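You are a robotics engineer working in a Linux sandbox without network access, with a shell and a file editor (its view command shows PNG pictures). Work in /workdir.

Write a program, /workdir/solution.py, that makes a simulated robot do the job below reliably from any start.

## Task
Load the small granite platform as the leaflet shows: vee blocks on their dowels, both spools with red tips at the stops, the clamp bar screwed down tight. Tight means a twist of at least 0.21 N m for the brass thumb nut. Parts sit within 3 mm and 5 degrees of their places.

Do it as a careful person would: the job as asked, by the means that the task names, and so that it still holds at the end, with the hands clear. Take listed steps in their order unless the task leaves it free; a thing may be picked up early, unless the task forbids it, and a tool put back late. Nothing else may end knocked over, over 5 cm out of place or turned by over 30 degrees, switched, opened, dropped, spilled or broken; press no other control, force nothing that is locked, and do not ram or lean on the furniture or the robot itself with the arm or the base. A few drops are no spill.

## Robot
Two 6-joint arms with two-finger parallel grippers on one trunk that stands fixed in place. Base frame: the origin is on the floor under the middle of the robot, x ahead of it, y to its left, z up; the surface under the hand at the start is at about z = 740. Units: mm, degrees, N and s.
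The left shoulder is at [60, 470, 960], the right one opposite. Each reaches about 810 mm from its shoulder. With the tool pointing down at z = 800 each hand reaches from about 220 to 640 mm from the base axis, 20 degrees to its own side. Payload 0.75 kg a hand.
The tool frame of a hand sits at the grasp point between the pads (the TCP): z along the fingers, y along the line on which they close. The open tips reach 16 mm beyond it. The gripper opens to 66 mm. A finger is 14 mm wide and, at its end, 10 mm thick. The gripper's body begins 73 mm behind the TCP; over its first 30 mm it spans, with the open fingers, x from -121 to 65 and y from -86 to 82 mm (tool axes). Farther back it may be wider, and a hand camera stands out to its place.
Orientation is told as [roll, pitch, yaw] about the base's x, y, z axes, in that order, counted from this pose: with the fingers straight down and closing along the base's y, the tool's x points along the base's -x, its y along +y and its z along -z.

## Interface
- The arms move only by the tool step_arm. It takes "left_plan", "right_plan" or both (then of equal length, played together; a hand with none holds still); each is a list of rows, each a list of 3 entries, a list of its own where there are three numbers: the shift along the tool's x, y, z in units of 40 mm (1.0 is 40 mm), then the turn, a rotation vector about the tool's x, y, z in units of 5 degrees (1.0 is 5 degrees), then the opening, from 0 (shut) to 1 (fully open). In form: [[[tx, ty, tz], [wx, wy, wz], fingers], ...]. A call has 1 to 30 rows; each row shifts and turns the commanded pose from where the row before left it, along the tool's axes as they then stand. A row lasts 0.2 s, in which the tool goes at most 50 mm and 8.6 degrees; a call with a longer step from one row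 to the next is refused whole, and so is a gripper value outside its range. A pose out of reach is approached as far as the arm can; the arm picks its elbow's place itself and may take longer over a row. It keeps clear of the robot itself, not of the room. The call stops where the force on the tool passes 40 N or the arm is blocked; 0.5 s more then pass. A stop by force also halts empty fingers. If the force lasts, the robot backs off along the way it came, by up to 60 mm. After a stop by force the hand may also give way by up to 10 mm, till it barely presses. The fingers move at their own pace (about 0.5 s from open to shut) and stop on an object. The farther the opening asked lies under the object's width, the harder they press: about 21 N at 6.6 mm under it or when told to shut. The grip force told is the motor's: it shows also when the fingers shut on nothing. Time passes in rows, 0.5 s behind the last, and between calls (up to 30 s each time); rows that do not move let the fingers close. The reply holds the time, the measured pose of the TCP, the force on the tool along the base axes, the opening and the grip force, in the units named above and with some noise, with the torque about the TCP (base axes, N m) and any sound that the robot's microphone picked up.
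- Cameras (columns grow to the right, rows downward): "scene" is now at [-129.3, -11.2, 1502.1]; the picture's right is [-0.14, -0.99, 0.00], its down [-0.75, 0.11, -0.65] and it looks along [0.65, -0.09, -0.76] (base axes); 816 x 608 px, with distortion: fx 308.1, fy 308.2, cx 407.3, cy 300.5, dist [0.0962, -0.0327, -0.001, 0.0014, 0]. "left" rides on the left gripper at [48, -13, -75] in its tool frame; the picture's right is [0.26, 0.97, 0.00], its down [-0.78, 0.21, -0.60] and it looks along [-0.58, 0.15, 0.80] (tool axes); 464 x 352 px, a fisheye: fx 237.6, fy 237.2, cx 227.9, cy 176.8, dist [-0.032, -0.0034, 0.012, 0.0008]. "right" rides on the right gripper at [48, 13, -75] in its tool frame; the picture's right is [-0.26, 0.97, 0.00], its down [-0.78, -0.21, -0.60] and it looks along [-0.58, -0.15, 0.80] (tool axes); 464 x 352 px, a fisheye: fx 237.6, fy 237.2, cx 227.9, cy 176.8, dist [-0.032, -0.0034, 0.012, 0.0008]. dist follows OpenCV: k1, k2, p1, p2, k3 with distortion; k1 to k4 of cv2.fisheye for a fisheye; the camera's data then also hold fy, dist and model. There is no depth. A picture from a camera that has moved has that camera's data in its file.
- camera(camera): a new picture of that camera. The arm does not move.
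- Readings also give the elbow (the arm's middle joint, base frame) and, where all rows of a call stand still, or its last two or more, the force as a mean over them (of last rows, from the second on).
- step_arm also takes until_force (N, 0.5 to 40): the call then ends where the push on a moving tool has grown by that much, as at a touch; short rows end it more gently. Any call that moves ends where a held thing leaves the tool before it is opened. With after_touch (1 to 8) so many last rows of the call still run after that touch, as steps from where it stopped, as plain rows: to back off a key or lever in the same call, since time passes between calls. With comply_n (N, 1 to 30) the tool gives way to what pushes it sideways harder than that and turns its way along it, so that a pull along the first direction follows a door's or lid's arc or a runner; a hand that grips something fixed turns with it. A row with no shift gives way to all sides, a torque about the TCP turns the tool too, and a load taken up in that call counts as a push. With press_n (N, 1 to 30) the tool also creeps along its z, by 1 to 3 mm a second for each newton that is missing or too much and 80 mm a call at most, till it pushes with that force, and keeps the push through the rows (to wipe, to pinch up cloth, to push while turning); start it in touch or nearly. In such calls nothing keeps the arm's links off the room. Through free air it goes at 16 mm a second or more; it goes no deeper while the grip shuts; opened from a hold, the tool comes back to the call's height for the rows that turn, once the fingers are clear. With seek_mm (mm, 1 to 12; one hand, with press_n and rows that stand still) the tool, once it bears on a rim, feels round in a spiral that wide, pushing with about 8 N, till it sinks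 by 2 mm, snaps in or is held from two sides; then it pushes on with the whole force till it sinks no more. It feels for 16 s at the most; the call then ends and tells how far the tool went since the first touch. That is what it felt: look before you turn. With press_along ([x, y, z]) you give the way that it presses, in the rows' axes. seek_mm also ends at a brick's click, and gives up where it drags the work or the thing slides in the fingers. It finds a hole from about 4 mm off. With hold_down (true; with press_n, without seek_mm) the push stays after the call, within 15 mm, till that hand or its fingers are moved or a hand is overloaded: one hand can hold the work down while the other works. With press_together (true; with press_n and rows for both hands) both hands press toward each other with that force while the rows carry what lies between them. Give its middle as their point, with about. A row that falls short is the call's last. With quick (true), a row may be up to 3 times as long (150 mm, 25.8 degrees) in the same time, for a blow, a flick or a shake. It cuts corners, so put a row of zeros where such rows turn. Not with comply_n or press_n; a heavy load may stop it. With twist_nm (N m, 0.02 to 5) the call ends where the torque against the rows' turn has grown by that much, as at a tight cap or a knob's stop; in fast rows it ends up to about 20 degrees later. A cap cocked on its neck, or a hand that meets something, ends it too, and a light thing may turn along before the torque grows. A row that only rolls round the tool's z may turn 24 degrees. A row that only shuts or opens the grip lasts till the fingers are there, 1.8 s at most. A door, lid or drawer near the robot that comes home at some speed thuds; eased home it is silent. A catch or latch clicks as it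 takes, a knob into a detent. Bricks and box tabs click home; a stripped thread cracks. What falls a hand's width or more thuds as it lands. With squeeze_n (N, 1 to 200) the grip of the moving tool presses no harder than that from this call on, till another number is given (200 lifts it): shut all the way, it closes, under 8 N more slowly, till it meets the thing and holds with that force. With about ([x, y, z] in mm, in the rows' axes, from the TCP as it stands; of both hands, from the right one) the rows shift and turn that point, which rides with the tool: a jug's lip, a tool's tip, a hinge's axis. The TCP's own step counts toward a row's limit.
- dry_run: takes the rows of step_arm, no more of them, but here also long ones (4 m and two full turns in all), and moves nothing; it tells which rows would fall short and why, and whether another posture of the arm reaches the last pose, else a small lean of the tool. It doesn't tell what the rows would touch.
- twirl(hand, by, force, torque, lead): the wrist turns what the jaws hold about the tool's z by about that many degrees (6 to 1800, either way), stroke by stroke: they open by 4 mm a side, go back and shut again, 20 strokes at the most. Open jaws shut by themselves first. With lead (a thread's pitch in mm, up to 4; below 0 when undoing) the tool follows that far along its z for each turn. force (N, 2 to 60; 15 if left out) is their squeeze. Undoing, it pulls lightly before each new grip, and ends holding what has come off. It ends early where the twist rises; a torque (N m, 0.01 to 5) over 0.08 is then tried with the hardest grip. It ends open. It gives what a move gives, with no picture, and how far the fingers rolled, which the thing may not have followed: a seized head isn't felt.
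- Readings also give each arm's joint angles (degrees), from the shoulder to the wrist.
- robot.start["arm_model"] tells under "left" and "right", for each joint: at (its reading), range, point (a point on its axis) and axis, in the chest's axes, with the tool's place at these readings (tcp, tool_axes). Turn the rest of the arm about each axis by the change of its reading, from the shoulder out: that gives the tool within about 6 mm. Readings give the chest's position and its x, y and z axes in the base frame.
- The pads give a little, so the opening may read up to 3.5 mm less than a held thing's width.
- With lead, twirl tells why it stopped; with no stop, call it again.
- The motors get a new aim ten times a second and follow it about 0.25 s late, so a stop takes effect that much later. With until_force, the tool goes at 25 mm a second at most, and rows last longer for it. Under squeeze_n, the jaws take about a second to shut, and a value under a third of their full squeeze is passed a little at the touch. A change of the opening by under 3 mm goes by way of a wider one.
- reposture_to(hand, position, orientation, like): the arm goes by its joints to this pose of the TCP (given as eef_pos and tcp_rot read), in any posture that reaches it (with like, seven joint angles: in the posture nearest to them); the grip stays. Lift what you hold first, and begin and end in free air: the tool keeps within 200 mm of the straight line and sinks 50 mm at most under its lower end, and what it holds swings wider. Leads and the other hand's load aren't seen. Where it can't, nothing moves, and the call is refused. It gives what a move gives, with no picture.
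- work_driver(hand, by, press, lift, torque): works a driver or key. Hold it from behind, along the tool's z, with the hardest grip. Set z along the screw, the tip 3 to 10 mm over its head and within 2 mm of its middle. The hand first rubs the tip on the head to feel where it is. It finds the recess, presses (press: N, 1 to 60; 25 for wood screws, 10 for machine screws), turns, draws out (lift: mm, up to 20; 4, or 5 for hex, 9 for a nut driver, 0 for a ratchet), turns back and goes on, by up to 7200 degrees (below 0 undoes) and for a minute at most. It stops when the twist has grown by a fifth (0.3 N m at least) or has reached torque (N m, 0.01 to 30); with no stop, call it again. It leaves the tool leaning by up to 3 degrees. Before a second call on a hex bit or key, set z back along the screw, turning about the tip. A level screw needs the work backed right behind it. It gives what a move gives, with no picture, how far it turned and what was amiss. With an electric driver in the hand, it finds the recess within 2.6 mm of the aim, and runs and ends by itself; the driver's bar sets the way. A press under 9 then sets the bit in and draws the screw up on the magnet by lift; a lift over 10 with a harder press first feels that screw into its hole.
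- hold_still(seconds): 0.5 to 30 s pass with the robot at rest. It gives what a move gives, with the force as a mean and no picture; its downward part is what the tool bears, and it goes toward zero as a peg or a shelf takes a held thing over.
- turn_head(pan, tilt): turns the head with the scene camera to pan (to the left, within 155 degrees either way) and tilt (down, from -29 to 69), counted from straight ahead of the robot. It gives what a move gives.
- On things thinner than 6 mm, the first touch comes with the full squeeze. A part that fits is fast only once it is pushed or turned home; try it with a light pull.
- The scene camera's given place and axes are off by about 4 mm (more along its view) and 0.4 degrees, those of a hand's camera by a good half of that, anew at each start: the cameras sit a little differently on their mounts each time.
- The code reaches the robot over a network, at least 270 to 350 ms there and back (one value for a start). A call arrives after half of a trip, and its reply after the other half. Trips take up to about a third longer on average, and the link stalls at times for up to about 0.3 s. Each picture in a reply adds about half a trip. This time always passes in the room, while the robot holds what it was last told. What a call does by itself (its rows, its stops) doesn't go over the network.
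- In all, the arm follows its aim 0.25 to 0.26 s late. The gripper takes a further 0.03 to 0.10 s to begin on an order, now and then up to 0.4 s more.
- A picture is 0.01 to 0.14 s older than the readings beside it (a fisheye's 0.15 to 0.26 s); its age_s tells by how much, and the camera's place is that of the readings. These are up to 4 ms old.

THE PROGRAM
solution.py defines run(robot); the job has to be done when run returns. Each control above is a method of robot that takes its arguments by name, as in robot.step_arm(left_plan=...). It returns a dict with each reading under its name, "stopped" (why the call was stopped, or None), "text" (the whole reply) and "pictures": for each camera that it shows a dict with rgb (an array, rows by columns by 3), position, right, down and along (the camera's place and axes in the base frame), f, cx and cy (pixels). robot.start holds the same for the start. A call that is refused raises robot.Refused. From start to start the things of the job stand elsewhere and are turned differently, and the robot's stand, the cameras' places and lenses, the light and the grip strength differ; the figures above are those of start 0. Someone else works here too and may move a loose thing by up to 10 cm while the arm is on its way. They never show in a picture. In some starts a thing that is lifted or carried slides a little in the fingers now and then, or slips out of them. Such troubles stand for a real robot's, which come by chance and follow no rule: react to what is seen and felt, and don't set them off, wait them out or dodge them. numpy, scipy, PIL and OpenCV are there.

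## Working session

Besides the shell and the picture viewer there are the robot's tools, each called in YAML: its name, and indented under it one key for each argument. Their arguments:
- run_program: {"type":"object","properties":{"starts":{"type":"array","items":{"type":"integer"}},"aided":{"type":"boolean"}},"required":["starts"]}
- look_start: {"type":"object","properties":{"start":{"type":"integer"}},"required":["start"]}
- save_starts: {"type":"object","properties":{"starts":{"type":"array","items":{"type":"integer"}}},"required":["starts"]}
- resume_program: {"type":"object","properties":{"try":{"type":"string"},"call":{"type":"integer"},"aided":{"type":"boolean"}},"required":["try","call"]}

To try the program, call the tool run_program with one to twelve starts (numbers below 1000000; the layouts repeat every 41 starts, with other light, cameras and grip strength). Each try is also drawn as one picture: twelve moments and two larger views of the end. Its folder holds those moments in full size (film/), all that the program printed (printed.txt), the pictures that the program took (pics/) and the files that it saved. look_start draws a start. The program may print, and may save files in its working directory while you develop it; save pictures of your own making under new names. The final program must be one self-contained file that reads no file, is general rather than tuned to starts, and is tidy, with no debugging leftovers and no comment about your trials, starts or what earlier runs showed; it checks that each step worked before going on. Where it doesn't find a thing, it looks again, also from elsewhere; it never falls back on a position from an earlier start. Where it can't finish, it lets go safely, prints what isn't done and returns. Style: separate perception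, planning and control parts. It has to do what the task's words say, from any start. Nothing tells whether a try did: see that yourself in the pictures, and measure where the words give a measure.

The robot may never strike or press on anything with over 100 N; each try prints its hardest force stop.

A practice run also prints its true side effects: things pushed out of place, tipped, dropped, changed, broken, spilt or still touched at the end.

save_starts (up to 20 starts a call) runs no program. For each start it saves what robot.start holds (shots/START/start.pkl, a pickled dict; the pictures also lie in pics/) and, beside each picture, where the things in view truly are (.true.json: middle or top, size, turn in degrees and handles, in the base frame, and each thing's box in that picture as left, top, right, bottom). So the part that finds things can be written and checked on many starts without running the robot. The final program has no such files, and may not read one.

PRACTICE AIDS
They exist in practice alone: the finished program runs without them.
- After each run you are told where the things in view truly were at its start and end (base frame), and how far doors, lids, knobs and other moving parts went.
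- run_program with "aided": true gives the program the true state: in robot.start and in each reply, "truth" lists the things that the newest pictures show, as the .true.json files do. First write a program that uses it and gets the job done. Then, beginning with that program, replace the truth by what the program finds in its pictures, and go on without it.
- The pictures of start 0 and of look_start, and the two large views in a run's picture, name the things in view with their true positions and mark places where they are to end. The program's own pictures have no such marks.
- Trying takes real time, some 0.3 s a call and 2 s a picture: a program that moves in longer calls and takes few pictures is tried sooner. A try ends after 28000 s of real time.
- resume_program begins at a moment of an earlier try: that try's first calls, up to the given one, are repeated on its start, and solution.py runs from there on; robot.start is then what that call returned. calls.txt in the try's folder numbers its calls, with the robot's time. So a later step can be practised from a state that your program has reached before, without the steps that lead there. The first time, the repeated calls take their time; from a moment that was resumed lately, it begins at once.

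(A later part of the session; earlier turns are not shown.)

```bash
cd /workdir; cat src/d_control.py src/e_skills.py
```

```text
# ======================================================================================
# Control
# ======================================================================================

def note(*words):
    """Development trace."""


class Link:
    """The robot with its newest readings."""

    def __init__(self, robot):
        self.robot, self.readings = robot, dict(robot.start)

    def call(self, name, **arguments):
        try:
            reply = getattr(self.robot, name)(**arguments)
        except self.robot.Refused as refusal:
            raise Setback(f'{name} was refused: {refusal}') from None
        self.readings.update(reply)
        return reply

    def picture(self, camera):
        return Picture(self.call('camera', camera=camera)['pictures'][camera])


class Arm:
    """Moves one arm along joint paths and makes up for the sag and friction of its joints."""

    SAG = rad([0, 0.19, 0.08, 0, 0.17, 0])          # for each N m of the arm's own weight
    GIVE = rad([1.0, 0.22, 0.25, 0.7, 1.2, 4.0])    # for each N m from outside

    def __init__(self, link, side):
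        self.link, self.side, self.model = link, side, Kinematics(side)
        self.goal = self.q              # where the motors' aim takes the joints if nothing is in the way
        self.slack = np.zeros(6)        # how far the aim is ahead of that, within the joints' friction
        self.command = self.aim(self.goal, self.slack)
        self.fingers = FULL_OPENING

    def reading(self, name):
        return np.array(self.link.readings[f'{self.side}_{name}'], float)

    @property
    def read_pose(self):
        rotation = Rotation.from_euler('xyz', self.reading('tcp_rot'), degrees=True).as_matrix()
        return frame(rotation * [-1, 1, -1], self.reading('eef_pos'))

    @property
    def q(self):
        return self.model.solve(self.read_pose)[0]

    @property
    def opening(self):
        return float(self.reading('opening'))

    def friction(self, q):
        """How far an aim has to be ahead before the joint slides."""
        return rad([0.15, 0.53, 0.4, 0.1, 0.21, 0.12] + np.abs(self.model.load(q)) * [0, 0.08, 0, 0, 0, 0])

    def aim(self, goal, ahead):
        return self.model.pose(goal + ahead - self.SAG * self.model.load(goal))

    def bend(self, goal, push):
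        """How far the joints give way when the tool pushes with a force, given in N along the base's axes."""
        tool, points, axes = self.model.chain(goal)
        return self.GIVE * (np.cross(axes, tool[:3, 3] - points) @ push) / 1000

    def take_stock(self):
        """In free air: go on from the joints' readings, and put a part of what they are off down to the aim."""
        q = self.q
        off = untwist(inv(self.model.pose(self.goal)) @ self.read_pose)
        note('      stock', off[:3], deg(off[3:]), deg(q - self.goal))
        size = norm(off[:3]) / 5 + deg(norm(off[3:]))
        self.command = self.command @ twist(off * np.clip(0.2 + 0.3 * size, 0.35, 0.8))
        self.goal, self.slack = q, self.model.solve(self.command)[0] + self.SAG * self.model.load(q) - q

    def rows_to(self, goal, keenness=8.0, push=None, stride=1.0):
        """The rows that take the joints to a goal, where the tool is to `push` on what it touches."""
        band = self.friction(goal)
        self.slack = np.clip(self.slack + np.clip(keenness * (goal - self.goal), -2 * band, 2 * band), -band, band)
        a, b = self.command, self.aim(goal, self.slack + (0 if push is None else self.bend(goal, push)))
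        self.goal, self.command, step = goal, b, untwist(inv(a) @ b)
        ways = [a] + between(a, b, int(max(norm(step[:3]) / 47, deg(norm(step[3:])) / 8.2) / stride) + 1)
        steps = [untwist(inv(c) @ d) for c, d in zip(ways, ways[1:])]
        return [[(s[:3] / 40).tolist(), (deg(s[3:]) / 5).tolist(), self.fingers / FULL_OPENING] for s in steps]

    def finger_rows(self, *openings):
        self.fingers = float(np.clip(openings[-1], 0, FULL_OPENING))
        return [[[0, 0, 0], [0, 0, 0], float(np.clip(opening / FULL_OPENING, 0, 1))] for opening in openings]

    def send(self, rows, **options):
        """Play rows; tells why the robot stopped, if it did."""
        for k in range(0, len(rows), 30):
            stopped = self.link.call('step_arm', **{self.side + '_plan': rows[k:k + 30]}, **options)['stopped']
            if stopped:
                self.start_afresh()
                return stopped
        return None

    def play(self, goals, keenness=8.0, pushes=None, **options):
        pushes = pushes or [None] * len(goals)
        return self.send([row for goal, push in zip(goals, pushes) for row in self.rows_to(goal, keenness, push)], **options)

    def relax(self):
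        """Aim at the place where the joints are, so that the tool stops pushing on what it touches."""
        self.goal, self.slack = self.q, self.friction(self.q) * [0, 1, 0, 0, 0, 0]
        self.play([self.goal])

    def start_afresh(self):
        """After a stop the robot's aim is the pose that it reads."""
        self.goal, self.slack, self.command = self.q, self.SAG * self.model.load(self.q), self.read_pose

    def follow(self, goal, pace, **options):
        """Go straight, in the joints, to a goal at about `pace` mm a row."""
        start = self.goal
        ways = [self.model.pose(start + (goal - start) * s) for s in np.linspace(0, 1, 7)]
        steps = np.array([untwist(inv(a) @ b) for a, b in zip(ways, ways[1:])])
        size = 6 * max(norm(steps[:, :3], axis=1).max(), 250 * norm(steps[:, 3:], axis=1).max())
        count = int(max(size, 200 * np.abs(goal - start).max()) / pace) + 1
        return self.play([start + (goal - start) * k / count for k in range(1, count + 1)], **options)

    def set_fingers(self, opening):
        self.send(self.finger_rows(opening))

    def close_on(self, width):
        """Shut the fingers, slowly where they meet a thing of about this width."""
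        self.send(self.finger_rows(width + 2, width - 3, 0))


class Hand(Arm):
    """An arm with its camera, moving to true poses in the room."""

    def __init__(self, link, side):
        super().__init__(link, side)
        self.home = self.model.solve(tool_pose([320, 270 * SIDES[side], 1000]))[0]
        self.parking = self.model.solve(tool_pose([290, 430 * SIDES[side], 1010]))[0]
        self.room = self.calibration = None
        self.part = None                # the part between the fingers
        self.gripped = self.held = None     # its pose in the tool's frame when it was gripped, and as last seen

    @property
    def tool(self):
        return self.calibration.tool(self.q)

    def joints(self, tool, point=PAD):
        """The readings for a pose; at the end of its reach the tool leans outward a little, about a point."""
        pivot = carry(tool, point)
        axis = unit(np.cross(tool[:3, 2], pivot - self.model.shoulder))
        for lean in rad(np.arange(0, 6.1, 0.5)):
            q, left = self.calibration.joints(turned_about(tool, twist(np.r_[0, 0, 0, axis * lean]), pivot))
            if left > 3 and self.model.leeway(q) > rad(-1):
                return q
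        raise Setback(f'a pose is out of the {self.side} hand\'s reach')

    def look(self):
        return Sight(self.link.picture(self.side), self.calibration, self.opening + 2.0 * (self.part is not None),
                     self.room)

    def skin(self):
        points, margins = hand_skin(self.side, max(self.opening, self.fingers))
        if self.part is None:
            return points, margins
        load = carry(self.held, part_skin(self.part.kind))
        return np.r_[points, load], np.r_[margins, np.full(len(load), 2.0)]

    def free_move(self, goal, pace):
        self.take_stock()
        stopped = self.follow(goal, pace)
        if stopped:
            raise Setback(f'the {self.side} hand stopped: {stopped}')

    def travel(self, goal):
        """Go round the things in the room to a posture."""
        self.calibration.local = np.eye(4)
        way = plan_way(self, Obstacles.of(self.room), self.q, goal, *self.skin())
        for k, waypoint in enumerate(way):
            near = norm(self.calibration.tool(waypoint)[:3, 3] - self.tool[:3, 3]) < 140 and k in (0, len(way) - 1)
            self.free_move(waypoint, 18 if near else 34 if self.part is None else 28)

    def park(self):
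        if np.abs(self.q - self.parking).max() > rad(4):
            self.travel(self.parking)

    def miss(self, tool, point=PAD):
        """How far a point of the tool, and the tool's turn, are from where they are to be; in the tool's axes."""
        return untwist(shift(-np.asarray(point)) @ inv(self.tool) @ tool @ shift(point))

    def nudge(self, tool, point=PAD):
        """One short step in free air toward a pose; what is right already is left as it is."""
        self.take_stock()
        miss = self.miss(tool, point)
        if norm(miss[:3]) > 5 or norm(miss[3:]) > rad(3):
            stopped = self.follow(self.joints(tool, point), 8)
        else:
            slope = self.model.jacobian(self.goal)
            slope[:3] += np.cross(slope[3:].T, point).T
            weigh = np.kron(np.eye(2), self.tool[:3, :3]) * np.r_[1, 1, 0.4, [1 / rad(0.6)] * 3][:, None]
            slope, miss = weigh @ slope, weigh @ miss
            change = np.linalg.solve(slope.T @ slope + np.eye(6) / rad(2.0) ** 2, slope.T @ miss)
            stopped = self.play([self.goal + change], keenness=25)
        if stopped:
            raise Setback(f'the {self.side} hand met something: {stopped}')

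    def settle(self, tool, tolerance):
        """Come to rest at a pose in free air."""
        for attempt in range(4):
            miss = self.miss(tool)
            miss, turned = self.tool[:3, :3] @ miss[:3] * [1, 1, 0.6], deg(norm(miss[3:]))
            if norm(miss) < tolerance and turned < tolerance:
                return
            if attempt > 1 and norm(miss) > 5:
                raise Setback(f'the {self.side} hand does not get to its place')
            self.nudge(tool)

    def glide(self, tools, **options):
        """Pass through poses, one a row, going on from the last aim whatever the tool touches."""
        return self.play([self.joints(tool) for tool in tools], **options)


def get_ready(hand):
    """Park an empty hand and find how its camera sits on it."""
    first = Picture(hand.link.robot.start['pictures'][hand.side])
    told = inv(first.pose) @ hand.read_pose
    hand.free_move(hand.parking, 34)
    mounts = [find_mount(picture, picture.pose @ told, hand.opening) for picture in (first, hand.link.picture(hand.side))]
    mounts = [mount for mount in mounts if mount is not None] or [told]
    hand.calibration = Calibration(hand.model, told, np.mean(mounts, axis=0))


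def look_at(hand, point, distance, heading=None, tilt=0.0):
    """Take a picture of a point; None if there is no place to see it from."""
    tool = plan_view(hand, Obstacles.of(hand.room), point, distance, heading, tilt)
    if tool is None:
        return None
    hand.fingers = FULL_OPENING
    hand.travel(hand.joints(tool))
    return hand.look()


def calibrate(hand):
    middle = hand.room.platform[:3, 3]
    outward = np.arctan2(*(middle - hand.model.shoulder)[1::-1])
    for distance, swing, tilt in ((270, -35, 30), (260, 40, 40), (230, 0, 10)):
        sight = look_at(hand, middle, distance, outward + rad(swing), rad(tilt))
        found = sight is not None and sight.locate_hand()
        note('calibrate', hand.side, found, deg(hand.calibration.errors[:6]), hand.calibration.errors[6:12])
    if not hand.calibration.views:
        raise Setback(f'the {hand.side} hand does not see the platform')


def width_fits(hand, width):
    return width - 5.5 < hand.opening < width + 3


def pick(hand, leg):
    """Grip a part and lift it."""
    part, kind, width = leg.part, leg.part.kind, leg.part.kind.widths[leg.grip]
    twin = inv(part.pose) @ leg.pose_at(leg.start)
    grip = twin @ kind.grips[leg.grip]
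    hand.travel(hand.joints(backed_off(part.pose @ grip, 45)))
    hand.set_fingers(width + 2 * leg.start.gap)
    lean = 6 if part.on_platform else 1
    for distance, spread in ((20, [4, 4, 3, lean, lean, 4]), (0, [2, 2, 2, 0.7 * lean, 0.7 * lean, 2])):
        fit = hand.look().measure(part, spread)
        moved = offset(fit.pose, part.pose)
        note('pick', kind.name, distance, 'share', round(fit.share, 2), fit.count, moved[:3], deg(moved[3:]), fit.doubt[:3])
        if fit.share < kind.least_share or fit.count < 20:
            raise Setback(f'the {kind.name} is not where it was')
        part.pose = fit.pose
        hand.settle(backed_off(part.pose @ grip, distance), 2.0 if distance else 1.3)
    hand.held = inv(hand.tool) @ part.pose @ twin
    hand.held = shift(0, -carry(hand.held @ kind.grips[leg.grip], PAD)[1], 0) @ hand.held
    hand.gripped = hand.held
    hand.close_on(width)
    note('gripped', hand.opening, 'of', width, hand.reading('grasp_force'))
    if not width_fits(hand, width):
        raise Setback(f'the grip on the {kind.name} is not as planned')
    hand.part = part
    hand.room.loose.remove(part)
    hand.free_move(hand.joints(shift(0, 0, leg.start.rise) @ hand.tool), 6)
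    check_hold(hand)
    hand.gripped = hand.held


def check_hold(hand):
    """See how the part sits in the fingers; gives the picture."""
    sight = hand.look()
    held, slid = sight.measure_held(hand.part.kind, hand.gripped) if hand.opening > 8 else (None, True)
    if held is None:
        raise Setback(f'the {hand.part.kind.name} is not in the fingers')
    moved = untwist(shift(-PAD) @ held @ inv(hand.held) @ shift(PAD))
    note('  held', hand.opening, 'SLID' * slid, 'moved', moved[:3], deg(moved[3:]), 'F', hand.reading('ft_force'))
    hand.held, hand.gripped = held, held if slid else hand.gripped
    return sight


def locate_held(hand, lasting):
    """The held part's pose in the room, measured against the platform."""
    sight = check_hold(hand)
    if not sight.locate_hand(lasting):
        note('  platform not seen')
    return sight.tool @ hand.held


def draw_back(hand):
    """Move the fingers back and up, as far as the arm allows."""
    tools = np.array([backed_off(hand.tool, distance) for distance in (2, 5, 10, 18, 30, 45)])
    q, left = hand.calibration.joints(tools)
    if ((left > 3) & (hand.model.leeway(q) > rad(-1))).all():
        hand.play(list(q))
    else:
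        hand.follow(raised(hand.calibration, hand.q, hand.tool[2, 3] + 40), 8)


def let_go(hand, gap):
    """Open the fingers, draw back, and put the part on the list of loose ones."""
    part = hand.part
    part.pose, hand.part = hand.tool @ hand.held, None
    hand.room.loose.append(part)
    hand.relax()
    hand.set_fingers(hand.opening + 1 + 2 * gap)
    draw_back(hand)
    return part


def lay_down(hand, pose, seen=True):
    """Set the held part on the table; with `seen` false it is not known how it sits in the fingers."""
    hand.travel(hand.joints(shift(0, 0, 22) @ pose @ inv(hand.held)))
    if seen:
        check_hold(hand)
        hand.settle(shift(0, 0, 8) @ pose @ inv(hand.held), 2.5)
    tool = pose @ inv(hand.held)
    hand.take_stock()
    for z in np.arange(2 if seen else 17, -14, -3):
        hand.glide([shift(0, 0, z + 1.5) @ tool, shift(0, 0, z) @ tool])
        note('  lower', z, round(hand.tool[2, 3] - tool[2, 3], 1), hand.reading('ft_force'))
        if hand.tool[2, 3] - tool[2, 3] > z + 3.5:
            break
    return let_go(hand, 6.5)


def come_free(hand):
    """After a setback: draw back from whatever the hand is at, and lay down what it holds."""
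    if hand.opening < 8:
        hand.part = None
    if hand.part is None:
        if Obstacles.of(hand.room).clearance(hand.tool, *hand.skin()) < 15:
            hand.relax()
            hand.set_fingers(max(hand.fingers, hand.opening + 8))
            draw_back(hand)
        return
    hand.follow(raised(hand.calibration, hand.q, hand.tool[2, 3] + 30), 6)
    held = hand.look().measure_held(hand.part.kind, hand.gripped)[0]
    if held is not None:
        hand.held = hand.gripped = held
    lay_down(hand, plan_lay_down(hand), held is not None)


def line_up(hand, aim, tolerance, reach):
    """Bring the held part to a pose in free air, by sight; its points up to `reach` from its middle count."""
    for _ in range(5):
        hand.nudge(aim @ inv(hand.held), hand.held[:3, 3])
        off = offset(locate_held(hand, True), aim)
        note('  line up', off[:3], deg(off[3:]))
        if norm(off[:2]) + 0.5 * reach * abs(off[5]) < tolerance and abs(off[2]) + reach * norm(off[3:5]) < 3.5:
            break


def seen_off(hand, pose):
    """How far the held part is from a pose, by sight, while it may be touching something."""
    local = hand.calibration.local
    off = offset(locate_held(hand, False), pose)
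    hand.calibration.local = local
    note('  seen', off[:3], deg(off[3:]), hand.reading('ft_force'))
    return off


DOWN = np.array([0, 0, -1.0])
NUDGES = [(0, 0)] * 3 + [(1, 0), (-1, 0), (0, 1), (0, -1), (0, 0)]


def wiggle(hand, tool, radius, force):
    """Two turns round a pose, pushing down lightly."""
    angles = np.arange(16) * np.pi / 4
    hand.glide([shift(level(a) * radius * min(1, 0.4 + a / 6)) @ tool for a in angles], keenness=25,
               pushes=[DOWN * force * min(1, (k + 1) / 3) for k in range(len(angles))])


def thread_on(hand, pose, rise, reach):
    """Work the held part's holes over pins that end `rise` above its seat; gives the tool's pose at the seat."""
    for x, y in NUDGES:
        aim = shift(x, y, 0) @ pose
        line_up(hand, shift(0, 0, rise + 5) @ aim, 1.3, reach)
        hand.take_stock()
        tool = aim @ inv(hand.held)
        hand.glide([shift(0, 0, rise + z) @ tool for z in (3, 1, -1)])
        for radius in (1.3, 2.0):
            wiggle(hand, shift(0, 0, rise - 1.5) @ tool, radius, 4)
            off = seen_off(hand, pose)
            if off[2] + reach * norm(off[3:5]) < rise - 3 and norm(off[:2]) < 2.5:
                return tool
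            if norm(off[:2]) > 2:
                break
        hand.glide([shift(0, 0, z) @ tool for z in np.linspace(min(off[2], rise) + 2, rise + 7, 4)])
    raise Setback(f'the {hand.part.kind.name} does not go on')


def bring_over(hand, pose, height):
    """Carry the held part to a height above a pose on the platform."""
    hand.travel(hand.joints(shift(0, 0, height) @ pose @ inv(hand.held)))
    locate_held(hand, True)
    tool = pose @ inv(hand.held)
    if Obstacles.of(hand.room).gaps(tool, hand_skin(hand.side, hand.opening + 4)[0]).min() < 0:
        raise Setback(f'the {hand.part.kind.name} has slid too far in the fingers')


def seat_on_pins(hand, seat, pose):
    """Set a vee block on its dowels or the bar on its studs."""
    bring_over(hand, pose, seat.rise + 18)
    tool = thread_on(hand, pose, seat.rise, 22 if seat.kind is VEE else STUD_Y)
    for height in np.arange(seat.rise - 12, 0, -10):
        wiggle(hand, shift(0, 0, height) @ tool, 0.6, 3)
    hand.glide([shift(0, 0, z) @ tool for z in (1, 0, 0)], pushes=[DOWN * force for force in (3, 2, 1)])
    return let_go(hand, 3.5)


def seat_spool(hand, seat, pose):
    """Lay a spool in its vee blocks and slide it up to the stop."""
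    ahead = hand.room.platform[:3, 0]
    short = shift(-4 * ahead) @ pose
    bring_over(hand, short, seat.rise + 15)
    line_up(hand, shift(0, 0, 7) @ short, 1.8, 50)
    hand.take_stock()
    tool = pose @ inv(hand.held)
    hand.glide([shift(-4 * ahead) @ shift(0, 0, z) @ tool for z in (5, 3, 1.5, 0.5, 0)])
    seen_off(hand, pose)
    for force in (2, 4, 7):
        hand.glide([shift(x * ahead) @ tool for x in (-2, -1, 0, 1, 1)],
                   pushes=[(ahead * force + DOWN * 0.5) * share for share in (0, 0.3, 0.6, 1, 1)])
        if seen_off(hand, pose)[:3] @ ahead > -0.5:
            break
    return let_go(hand, 3.5)


def start_nut(hand, seat, pose):
    """Set a nut on its stud and give it a first turn before letting go."""
    bring_over(hand, pose, seat.rise + 18)
    tool = shift(0, 0, THREAD_START) @ thread_on(hand, pose, seat.rise, 4)
    tools = plan_first_turn(hand, tool, pose[:3, 3])
    hand.glide(tools, pushes=[DOWN * 3] * len(tools))
    off = seen_off(hand, pose)
    if off[2] > THREAD_START + 2.5 or norm(off[:2]) > 2.2:
        raise Setback('the nut has not caught on its stud')
    return let_go(hand, 4.5)


def nut_height(hand, nut, seat):
    """How far a nut on its stud is above the bar, by sight."""
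    sight = hand.look()
    sight.locate_hand(False)
    height = nut.pose[2, 3] - seat[2, 3]
    fit = sight.measure(nut, [0.7, 0.7, 2.5, 0.3, 0.3, 0.3], [shift(0, 0, height + dz) @ seat for dz in (0, -3, 3)])
    off = offset(fit.pose, seat)
    note('  nut', round(fit.share, 2), fit.count, off[:3], 'expected', round(height, 1))
    if fit.share < 0.4 or norm(off[:2]) > 3:
        raise Setback('the nut is not on its stud')
    nut.pose = shift(0, 0, off[2]) @ seat
    return off[2]


def stroke(hand, tools, skip, push):
    """Grip the nut, sweep, let go and sweep back; tells whether the nut held the hand up on the way."""
    goals = [hand.joints(tool) for tool in tools]
    order = list(range(skip, len(goals) - 1, skip)) + [len(goals) - 1]
    rows = hand.finger_rows(0) + [row for k in order for row in hand.rows_to(goals[k], push=DOWN * push, stride=2.5)]
    rows += hand.finger_rows(NUT_OPENING)
    rows += [row for k in list(range(len(goals) - 4, 0, -3)) + [0] for row in hand.rows_to(goals[k], stride=2.8)]
    stopped = hand.send(rows, quick=True, twist_nm=0.2)
    if stopped and hand.opening < NUT_OPENING - 6:
        hand.fingers = 0.0
    return stopped


def nut_torque(hand):
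    """The twist with which a nut resists being turned clockwise."""
    torque, axis = hand.reading('ft_torque'), hand.tool[:3, 2]
    note('  torque', round(torque[2], 2), round(torque @ axis / axis[2], 2), hand.opening, hand.reading('ft_force'))
    return torque[2]


def wring(hand, seat):
    """Turn the gripped nut on in small steps; gives the greatest twist that was felt."""
    start, most = hand.tool, 0.0
    for angle in rad(np.arange(0, 22, 2)):
        hand.glide([turned_about(start, turn(2, -angle), seat[:3, 3])], keenness=25)
        most = max(most, nut_torque(hand))
        note('     at', deg(offset(hand.tool, start)[5]).round(1), offset(hand.tool, start)[:3])
        if most > 0.4 or hand.opening < 26:
            break
    return most


def screw_down(hand, nut, sweep):
    """Turn a nut down its stud, stroke by stroke, until it is tight."""
    seat = shift(nut.pose[0, 3], nut.pose[1, 3], PLATE_Z + BAR_TOP)
    feed = PITCH * STROKE_STEP / (2 * np.pi) * np.arange(len(sweep))
    hand.travel(hand.joints(backed_off(nut.pose @ sweep[0], 45)))
    hand.set_fingers(NUT_OPENING)
    hand.look().locate_hand()
    hand.settle(backed_off(nut.pose @ sweep[0], 18), 2.5)
    for count in range(int(18 / feed[-1])):
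        if count % 3 == 0:
            nut_height(hand, nut, seat)
        height = max(nut.pose[2, 3] - seat[2, 3], 0)
        tools = [shift(0, 0, max(height - down, 0)) @ seat @ grip for down, grip in zip(feed, sweep)]
        hand.settle(tools[0], 2.2)
        hand.take_stock()
        stopped = stroke(hand, tools, 1 if height < 1.5 else 2, 2.0 * (count < 2))
        nut.pose = shift(0, 0, max(height - feed[-1], 0)) @ seat
        if stopped:
            note('stroke', count, stopped, round(height, 1))
            twist_felt = wring(hand, seat) if width_fits(hand, 30) else 0.0
            hand.relax()
            hand.set_fingers(NUT_OPENING)
            here = int(np.argmax([np.trace(tool[:3, :3].T @ hand.tool[:3, :3]) for tool in tools]))
            if twist_felt > 0.33 and nut_height(hand, nut, seat) < 2:
                hand.glide([backed_off(tools[here], d) for d in (5, 10, 18, 30, 45)])
                return
            hand.glide(tools[here::-1])
    raise Setback('the nut does not get tight')
```

```bash
cd /workdir; cat src/f_job.py; cat dev/t8.py dev/guard.py dev/lg.sh dev/lib.py dev/ed.py dev/mont.py
```

```text
# ======================================================================================
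# The job
# ======================================================================================

PLACERS = {VEE: seat_on_pins, SPOOL: seat_spool, BAR: seat_on_pins, NUT: start_nut}
LOOKOUTS = [(-130, 0), (0, -215), (0, 215), (0, 0), (130, -170), (130, 170), (-170, -280), (-170, 280), (60, -380), (60, 420)]
MOST_SETBACKS = 24


class Job:
    def __init__(self, robot):
        self.link = Link(robot)
        self.hands = [Hand(self.link, side) for side in SIDES]
        self.room = None
        self.tight = set()          # the seats whose nuts are tight
        self.reviewed = set()       # the seats that were filled at the last look over the platform
        self.grip, self.shun = [], []

    # ---- looking

    def set_up(self):
        for hand in self.hands:
            get_ready(hand)
        for pan, tilt in ((None, None), (0, 48), (15, 42), (-15, 42)):
            if pan is not None:
                self.link.call('turn_head', pan=pan, tilt=tilt)
            picture = self.link.picture('scene')
            platform = find_platform(picture)
            if platform is not None:
                break
        else:
            raise Setback('the platform is not in sight')
        self.room = Room(platform, find_leaflet(picture, platform))
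        self.survey(picture)
        for hand in self.hands:
            hand.room = self.room
        for hand in self.hands:
            calibrate(self.use(hand))

    def survey(self, picture):
        """List the loose things in a picture of the scene camera."""
        room = self.room
        pallet = find_pallet(picture, room.platform)
        room.pallet, room.loose = room.pallet if pallet is None else pallet, []
        others = room.bodies(picture.pose)
        room.loose = [part for kind in KINDS for part in find_parts(picture, picture.pose, room, kind, others)]
        note('survey', [(p.kind.name, p.middle.round().tolist(), round(p.pose[2, 2])) for p in room.loose])

    def parts_in(self, sight, kind, near=None):
        """The loose parts of a kind in a hand's picture, each measured closely."""
        found = []
        others = sight.covers + self.room.bodies(sight.camera, without_loose=kind)
        for part in find_parts(sight.picture, sight.camera, self.room, kind, others, near):
            self.room.loose = [old for old in self.room.loose if old.kind is not kind or norm(old.middle - part.middle) > 25]
            spread = [4, 4, 6, 10, 10, 5] if part.on_platform else [3, 3, 1, 0.5, 0.5, 4]
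            fit = sight.measure(part, spread, [part.pose] + part.lookalikes)
            note('  found', kind.name, round(fit.share, 2), fit.count, part.middle, fit.pose[2])
            part.pose = fit.pose if fit.share > 0.3 else part.pose
            self.room.loose.append(part)
            found.append(part)
        return found

    def inspect(self, hand, part):
        """Look at a loose part from near by."""
        sight = look_at(self.use(hand), part.middle, 190)
        if sight is None:
            return part
        if part.on_platform:
            sight.locate_hand()
            fit = sight.measure(part, [3, 3, 4, 5, 5, 4])
            if fit.share > part.kind.least_share + 0.15:
                part.pose = fit.pose
                return part
        self.room.loose.remove(part)
        found = self.parts_in(sight, part.kind, part.middle)
        found = min(found, key=lambda other: norm(other.middle - part.middle), default=None)
        if found is None or norm(found.middle - part.middle) > 30:
            raise Setback(f'the {part.kind.name} is not where it was')
        return found

    def search(self, kind):
        """Look round the platform with the hands' cameras for a part that the scene camera does not show."""
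        for x, y in LOOKOUTS:
            point = carry(self.room.platform, [x, y, TABLE_Z - PLATE_Z])
            sight = look_at(self.use(self.nearest(point)), point, 260)
            if sight is not None and self.parts_in(sight, kind):
                return
        raise Setback(f'a {kind.name} is not to be found')

    def views_of_platform(self):
        middle = self.room.platform[:3, 3] + [0, 0, 20]
        first = self.nearest(middle)
        for hand in [first] + [other for other in self.hands if other is not first]:
            outward = np.arctan2(*(middle - hand.model.shoulder)[1::-1])
            for swing, tilt in ((0, 15), (50 * SIDES[hand.side], 35)):
                sight = look_at(self.use(hand), middle, 190, outward + rad(swing), rad(tilt))
                if sight is not None and sight.locate_hand():
                    yield sight

    def review(self, seats, sights):
        """Make sure that parts are in their seats; those that are not, and what lies on them, count as loose again."""
        doubts = {seat: [] for seat in seats}
        for sight in sights:
            for seat in list(doubts):
                fit, verdict = sight.check_seat(seat)
                if verdict:
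                    del doubts[seat]
                elif verdict is not None:
                    doubts[seat].append(fit)
            if not doubts:
                break
        wrong = [seat for seat, fits in doubts.items() if len(fits) > 1]
        for seat in wrong:
            part, fit = self.room.seated.pop(seat), max(doubts[seat], key=lambda fit: fit.share)
            self.tight.discard(seat)
            if fit.share > part.kind.least_share:
                part.pose = fit.pose
                self.room.loose.append(part)
        return not wrong

    # ---- handling

    def nearest(self, point):
        return min(self.hands, key=lambda hand: norm(hand.model.shoulder - point))

    def use(self, hand):
        for other in self.hands:
            if other is not hand:
                other.park()
        return hand

    def take(self, leg):
        hand, kind = self.use(leg.hand), leg.part.kind
        note('leg', kind.name, hand.side, leg.grip // 72, leg.grip % 72 * 5, leg.seat and leg.seat.name, round(leg.total, 1))
        self.grip = [(hand, kind, leg.pose_at(leg.start) @ kind.grips[leg.grip])]
        pick(hand, leg)

    def fetch(self, seat):
        """Pick up a part for a seat, by way of the table if need be; gives the leg that ends at the seat."""
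        if not any(part.kind is seat.kind for part in self.room.loose):
            self.search(seat.kind)
        parts = [part for part in self.room.loose if part.kind is seat.kind]
        parts = [part for part in parts if part.on_platform][:1] or parts
        for _ in range(4):
            leg = plan_carry(self.room, self.hands, parts, seat, self.shun)
            leg = plan_carry(self.room, self.hands, [self.inspect(leg.hand, leg.part)], seat, self.shun)
            self.take(leg)
            if leg.seat:
                return leg
            parts = [lay_down(leg.hand, leg.pose_at(leg.end))]
        raise Setback(f'the {seat.kind.name} does not get to its seat')

    def fill(self, seat):
        leg = self.fetch(seat)
        part = PLACERS[seat.kind](leg.hand, seat, leg.pose_at(leg.end))
        self.room.loose.remove(part)
        part.pose = shift(0, 0, THREAD_START * (seat.kind is NUT)) @ self.room.platform @ seat.pose
        self.room.seated[seat] = part
        sight = leg.hand.look()
        sight.locate_hand(False)
        if not self.review([seat], itertools.chain([sight], self.views_of_platform())):
            raise Setback(f'the {seat.name} is not in its seat')
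        self.grip = []

    def clear_away(self, part):
        leg = plan_clearing(self.room, self.hands, part, self.shun)
        self.take(leg)
        lay_down(leg.hand, leg.pose_at(leg.end))

    def tighten(self, seat):
        nut = self.room.seated[seat]
        hand, sweep = plan_strokes(self.room, self.hands, nut)
        screw_down(self.use(hand), nut, sweep)
        self.tight.add(seat)

    def recover(self):
        """Free the hands and look at everything anew."""
        self.shun, self.grip = self.shun + self.grip, []
        for hand in self.hands:
            come_free(hand)
        known = [part for part in self.room.loose if part.on_platform]
        for hand in self.hands:
            hand.park()
        self.survey(self.link.picture('scene'))
        for part in known:
            twins = [other for other in self.room.loose if other.kind is part.kind and norm(other.middle - part.middle) < 30]
            if twins:
                self.room.loose = [other for other in self.room.loose if other not in twins] + [part]
        self.reviewed = set()

    def step(self):
        """Do the next thing that is to be done; tells whether the job is complete."""
        room = self.room
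        empty = [seat for seat in SEATS if seat not in room.seated]
        slack = [seat for seat in room.seated if seat.kind is NUT and seat not in self.tight]
        stage_done = not slack and (not empty or empty[0].kind is BAR)
        if room.seated and self.reviewed != set(room.seated) and (stage_done or not self.reviewed):
            if not self.review(list(room.seated), self.views_of_platform()):
                raise Setback('a part has left its seat')
            self.reviewed = set(room.seated)
        elif slack:
            self.tighten(slack[0])
        elif not empty:
            return True
        else:
            on_top = [seat for seat in room.seated if empty[0] in seat.rests_on]
            strays = [part for part in room.loose if part.on_platform and part.kind is not empty[0].kind]
            if on_top:
                self.unload(on_top[-1])
            elif strays:
                self.clear_away(strays[0])
            else:
                self.fill(empty[0])
                self.reviewed = self.reviewed or {None}
        return False

    def unload(self, seat):
        """Take a part off again, so as to get at a seat under it."""
        part = self.room.seated.pop(seat)
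        self.room.loose.append(part)
        self.clear_away(part)

    def work(self):
        self.set_up()
        setbacks, shaken = 0, False
        for _ in range(200):
            try:
                if shaken:
                    self.recover()
                shaken = False
                if self.step():
                    return
            except Setback as setback:
                print(f'setback: {setback}')
                note('SETBACK', setback)
                setbacks, shaken = setbacks + 1, True
                if setbacks > MOST_SETBACKS:
                    return

    def finish(self):
        """Leave the hands empty and clear, and tell what is not done."""
        for hand in self.hands:
            try:
                if hand.room is not None:
                    come_free(hand)
                    hand.park()
            except Setback as setback:
                print(f'setback: {setback}')
        seated = self.room.seated if self.room else {}
        left = [f'the {seat.name} is not in place' for seat in SEATS if seat not in seated]
        left += [f'the {seat.name} is not tight' for seat in seated if seat.kind is NUT and seat not in self.tight]
        print('not done: ' + '; '.join(left) if left else 'The platform is loaded and both nuts are tight.')


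def run(robot):
    job = Job(robot)
    try:
        job.work()
    except Setback as setback:
        print(f'setback: {setback}')
    job.finish()
exec(open('dev/lib.py').read())
NAMES={'blue vee block':VEE,'red-tipped spool':SPOOL,'orange clamp bar':BAR,'brass thumb nut':NUT}
class H:
    def __init__(s,side):
        s.side=side;m=Kinematics(side);M=inv(frame(np.array([[.26*SIDES[side],.97,0],[-.78,.21*SIDES[side],-.6],[-.58,.15*SIDES[side],.8]]).T,[48,-13*SIDES[side],-75]))
        s.calibration=Calibration(m,M,M);s.home=m.solve(tool_pose([330,250*SIDES[side],1000]))[0]
def room_of(s):
    st=pickle.load(open(f'shots/{s}/start.pkl','rb'));sc=Picture(st['pictures']['scene'])
    W=find_platform(sc);room=Room(W,find_leaflet(sc,W))
    for x in json.load(open(f'shots/{s}/pics/000_scene.true.json'))['things']:
        k=NAMES.get(x['name'])
        if k: room.loose.append(Part(k,shift(*x['centre'][:2],803 if k is SPOOL else 740)@turn(2,rad(x['yaw']))))
        if 'pallet' in x['name']: room.pallet=shift(*x['centre'][:2],740)@turn(2,rad(x['yaw']))
    return room
def tilt(T): return int(deg(np.arccos(-T[2,2])))
if __name__=='__main__':
  hands=[H('left'),H('right')]
  for s in map(int,sys.argv[1:]):
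    room=room_of(s);print('start',s,room.platform[:2,3].round())
    for seat in SEATS:
        parts=[p for p in room.loose if p.kind is seat.kind]
        for n in range(3):
            t=time.time();leg=plan_carry(room,hands,parts,seat)
            if leg is None: print('   ',seat.name,'NO PLAN');part=parts[0];break
            part=leg.part;parts=[part];g=seat.kind.grips[leg.grip];A=leg.pose_at(leg.start)@g;B=leg.pose_at(leg.end)@g;c=leg.hand.calibration
            t1=time.time();pts,mg=hand_skin(leg.hand.side,seat.kind.widths[leg.grip]);ps=carry(inv(g),part_skin(seat.kind))
            try: way=len(plan_way(leg.hand,Obstacles.of(room,part),c.joints(shift(0,0,leg.start.rise)@A)[0],c.joints(shift(0,0,leg.end.rise)@B)[0],np.r_[pts,ps],np.r_[mg,np.full(len(ps),2)]))
            except Setback: way='NO WAY'
            print('   ',seat.name,leg.hand.side,'pinch',leg.grip//72,'ang',leg.grip%72*5,'tilt',tilt(A),tilt(B),'left',int(c.joints(A)[1]),int(c.joints(B)[1]),'cam up' if B[2,0]>.2 else '','cost %.1f'%leg.total,'SEAT' if leg.seat else leg.pose_at(leg.end)[:2,3].round(),'way',way,'%.1f %.1f'%(t1-t,time.time()-t1))
            part.pose=leg.pose_at(leg.end)
            if leg.seat:break
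        part.pose=room.platform@seat.pose;room.loose.remove(part);room.seated[seat]=part


import os as _os, sys as _sys, threading as _threading, time as _time, traceback as _traceback
_plain_run = run


def run(robot):
    def _bite():
        print('WATCHDOG', flush=True)
        for f in _sys._current_frames().values():
            print(''.join(_traceback.format_stack(f)[-6:]), flush=True)
        _os._exit(3)
    dog = _threading.Timer(globals().get('LIMIT', 900), _bite)
    dog.daemon = True
    dog.start()
    t0 = _time.time()
    try:
        _plain_run(robot)
    finally:
        dog.cancel()
        print('real', round(_time.time() - t0), 'cpu', round(_time.process_time()), flush=True)
#!/bin/bash
# lg.sh run from to : compact log
awk -v a=$2 -v b=$3 '{n=substr($1,2)+0} /^\[/ && n>=a && n<=b' /workdir/runs/$1/log.txt | sed 's/step_arm //; s/  */ /g; s/\[ /[/g; s/T \[[^]]*\] o/o/; s/^\[\([0-9]*\) [0-9.]*\]/\1/' | cut -c1-${4:-150}
import glob,json,pickle,time,sys,os
from PIL import Image
exec(''.join(open(f).read() for f in sorted(glob.glob('/workdir/src/*.py'))))
np.set_printoptions(precision=2,suppress=True,linewidth=220)
def loadpic(f):
    d=json.load(open(f[:-4]+'.json'));d['rgb']=np.array(Image.open(f).convert('RGB'));return Picture(d)
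def draw(pic,bodies,scale=2,rot=True,img=None):
    im=cv2.resize(np.ascontiguousarray(pic.rgb),None,fx=scale,fy=scale,interpolation=cv2.INTER_CUBIC)
    for i,(sh,pose) in enumerate(bodies):
        pts,px,nr,a,b=outline(pic,sh,pose,bodies[:i]+bodies[i+1:],2.5)
        for p in px: cv2.circle(im,tuple(np.round((p+.5)*scale-.5).astype(int).tolist()),0 if scale<3 else 1,[(255,0,255),(0,255,0),(255,255,0),(0,255,255)][i%4],-1)
    return im[::-1,::-1].copy() if rot else im
def sheet(ims,cols,out='/workdir/pics/m.png'):
    h=max(i.shape[0] for i in ims);w=max(i.shape[1] for i in ims)
    W=np.zeros((h*((len(ims)+cols-1)//cols),w*cols,3),np.uint8)
    for k,i in enumerate(ims): W[(k//cols)*h:(k//cols)*h+i.shape[0],(k%cols)*w:(k%cols)*w+i.shape[1]]=i
    Image.fromarray(W).save(out)
def load_ck(run,call):
    sys.modules['<run_path>']=sys.modules['__main__'];sh=list(KINDS)+list(SEATS)+[k.shape for k in KINDS]
    class U(pickle.Unpickler):
        def persistent_load(s,i): return None if i=='robot' else sh[i]
    return U(open('/workdir/runs/%s/ck_%d.pkl'%(run,call),'rb')).load()[1]
def pic_of(run,call):
    """the picture of a camera call"""
    calls=[l.split() for l in open(f'/workdir/runs/{run}/calls.txt')];k=sum(c[-1]=='camera' for c in calls[:call])
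    fs=[f for f in sorted(glob.glob(f'/workdir/runs/{run}/pics/*.png'),key=lambda f:int(os.path.basename(f).split('_')[0])) if not os.path.basename(f).startswith('000')]
    return loadpic(fs[k-1])
def sub(f,a,b):
    f='/workdir/src/'+f;s=open(f).read();assert a in s,(f,a);open(f,'w').write(s.replace(a,b))
def cut(f,a,b,new):
    """replace from marker a up to (not including) marker b (None: the end)"""
    f='/workdir/src/'+f;s=open(f).read();i=s.index(a);j=len(s) if b is None else s.index(b,i+1);open(f,'w').write(s[:i]+new+s[j:])
G,V,P,C,S,J='a_geometry.py','b_vision.py','c_planning.py','d_control.py','e_skills.py','f_job.py'
import sys
from PIL import Image, ImageDraw
def mont(files,out,cols=3,scale=1.4,rot=True):
    ims=[Image.open(f).convert('RGB') for f in files]
    if rot: ims=[i.rotate(180) for i in ims]
    w,h=int(ims[0].width*scale),int(ims[0].height*scale)
    W=Image.new('RGB',(w*cols,h*((len(ims)+cols-1)//cols)))
    for k,i in enumerate(ims):
        i=i.resize((w,h),Image.LANCZOS); ImageDraw.Draw(i).text((3,3),files[k].split('/')[-1],fill=(255,255,0))
        W.paste(i,((k%cols)*w,(k//cols)*h))
    W.save(out)
if __name__=='__main__':
    mont(sys.argv[4:],'/workdir/pics/m.png',int(sys.argv[1]),float(sys.argv[2]),sys.argv[3]=='1')
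```

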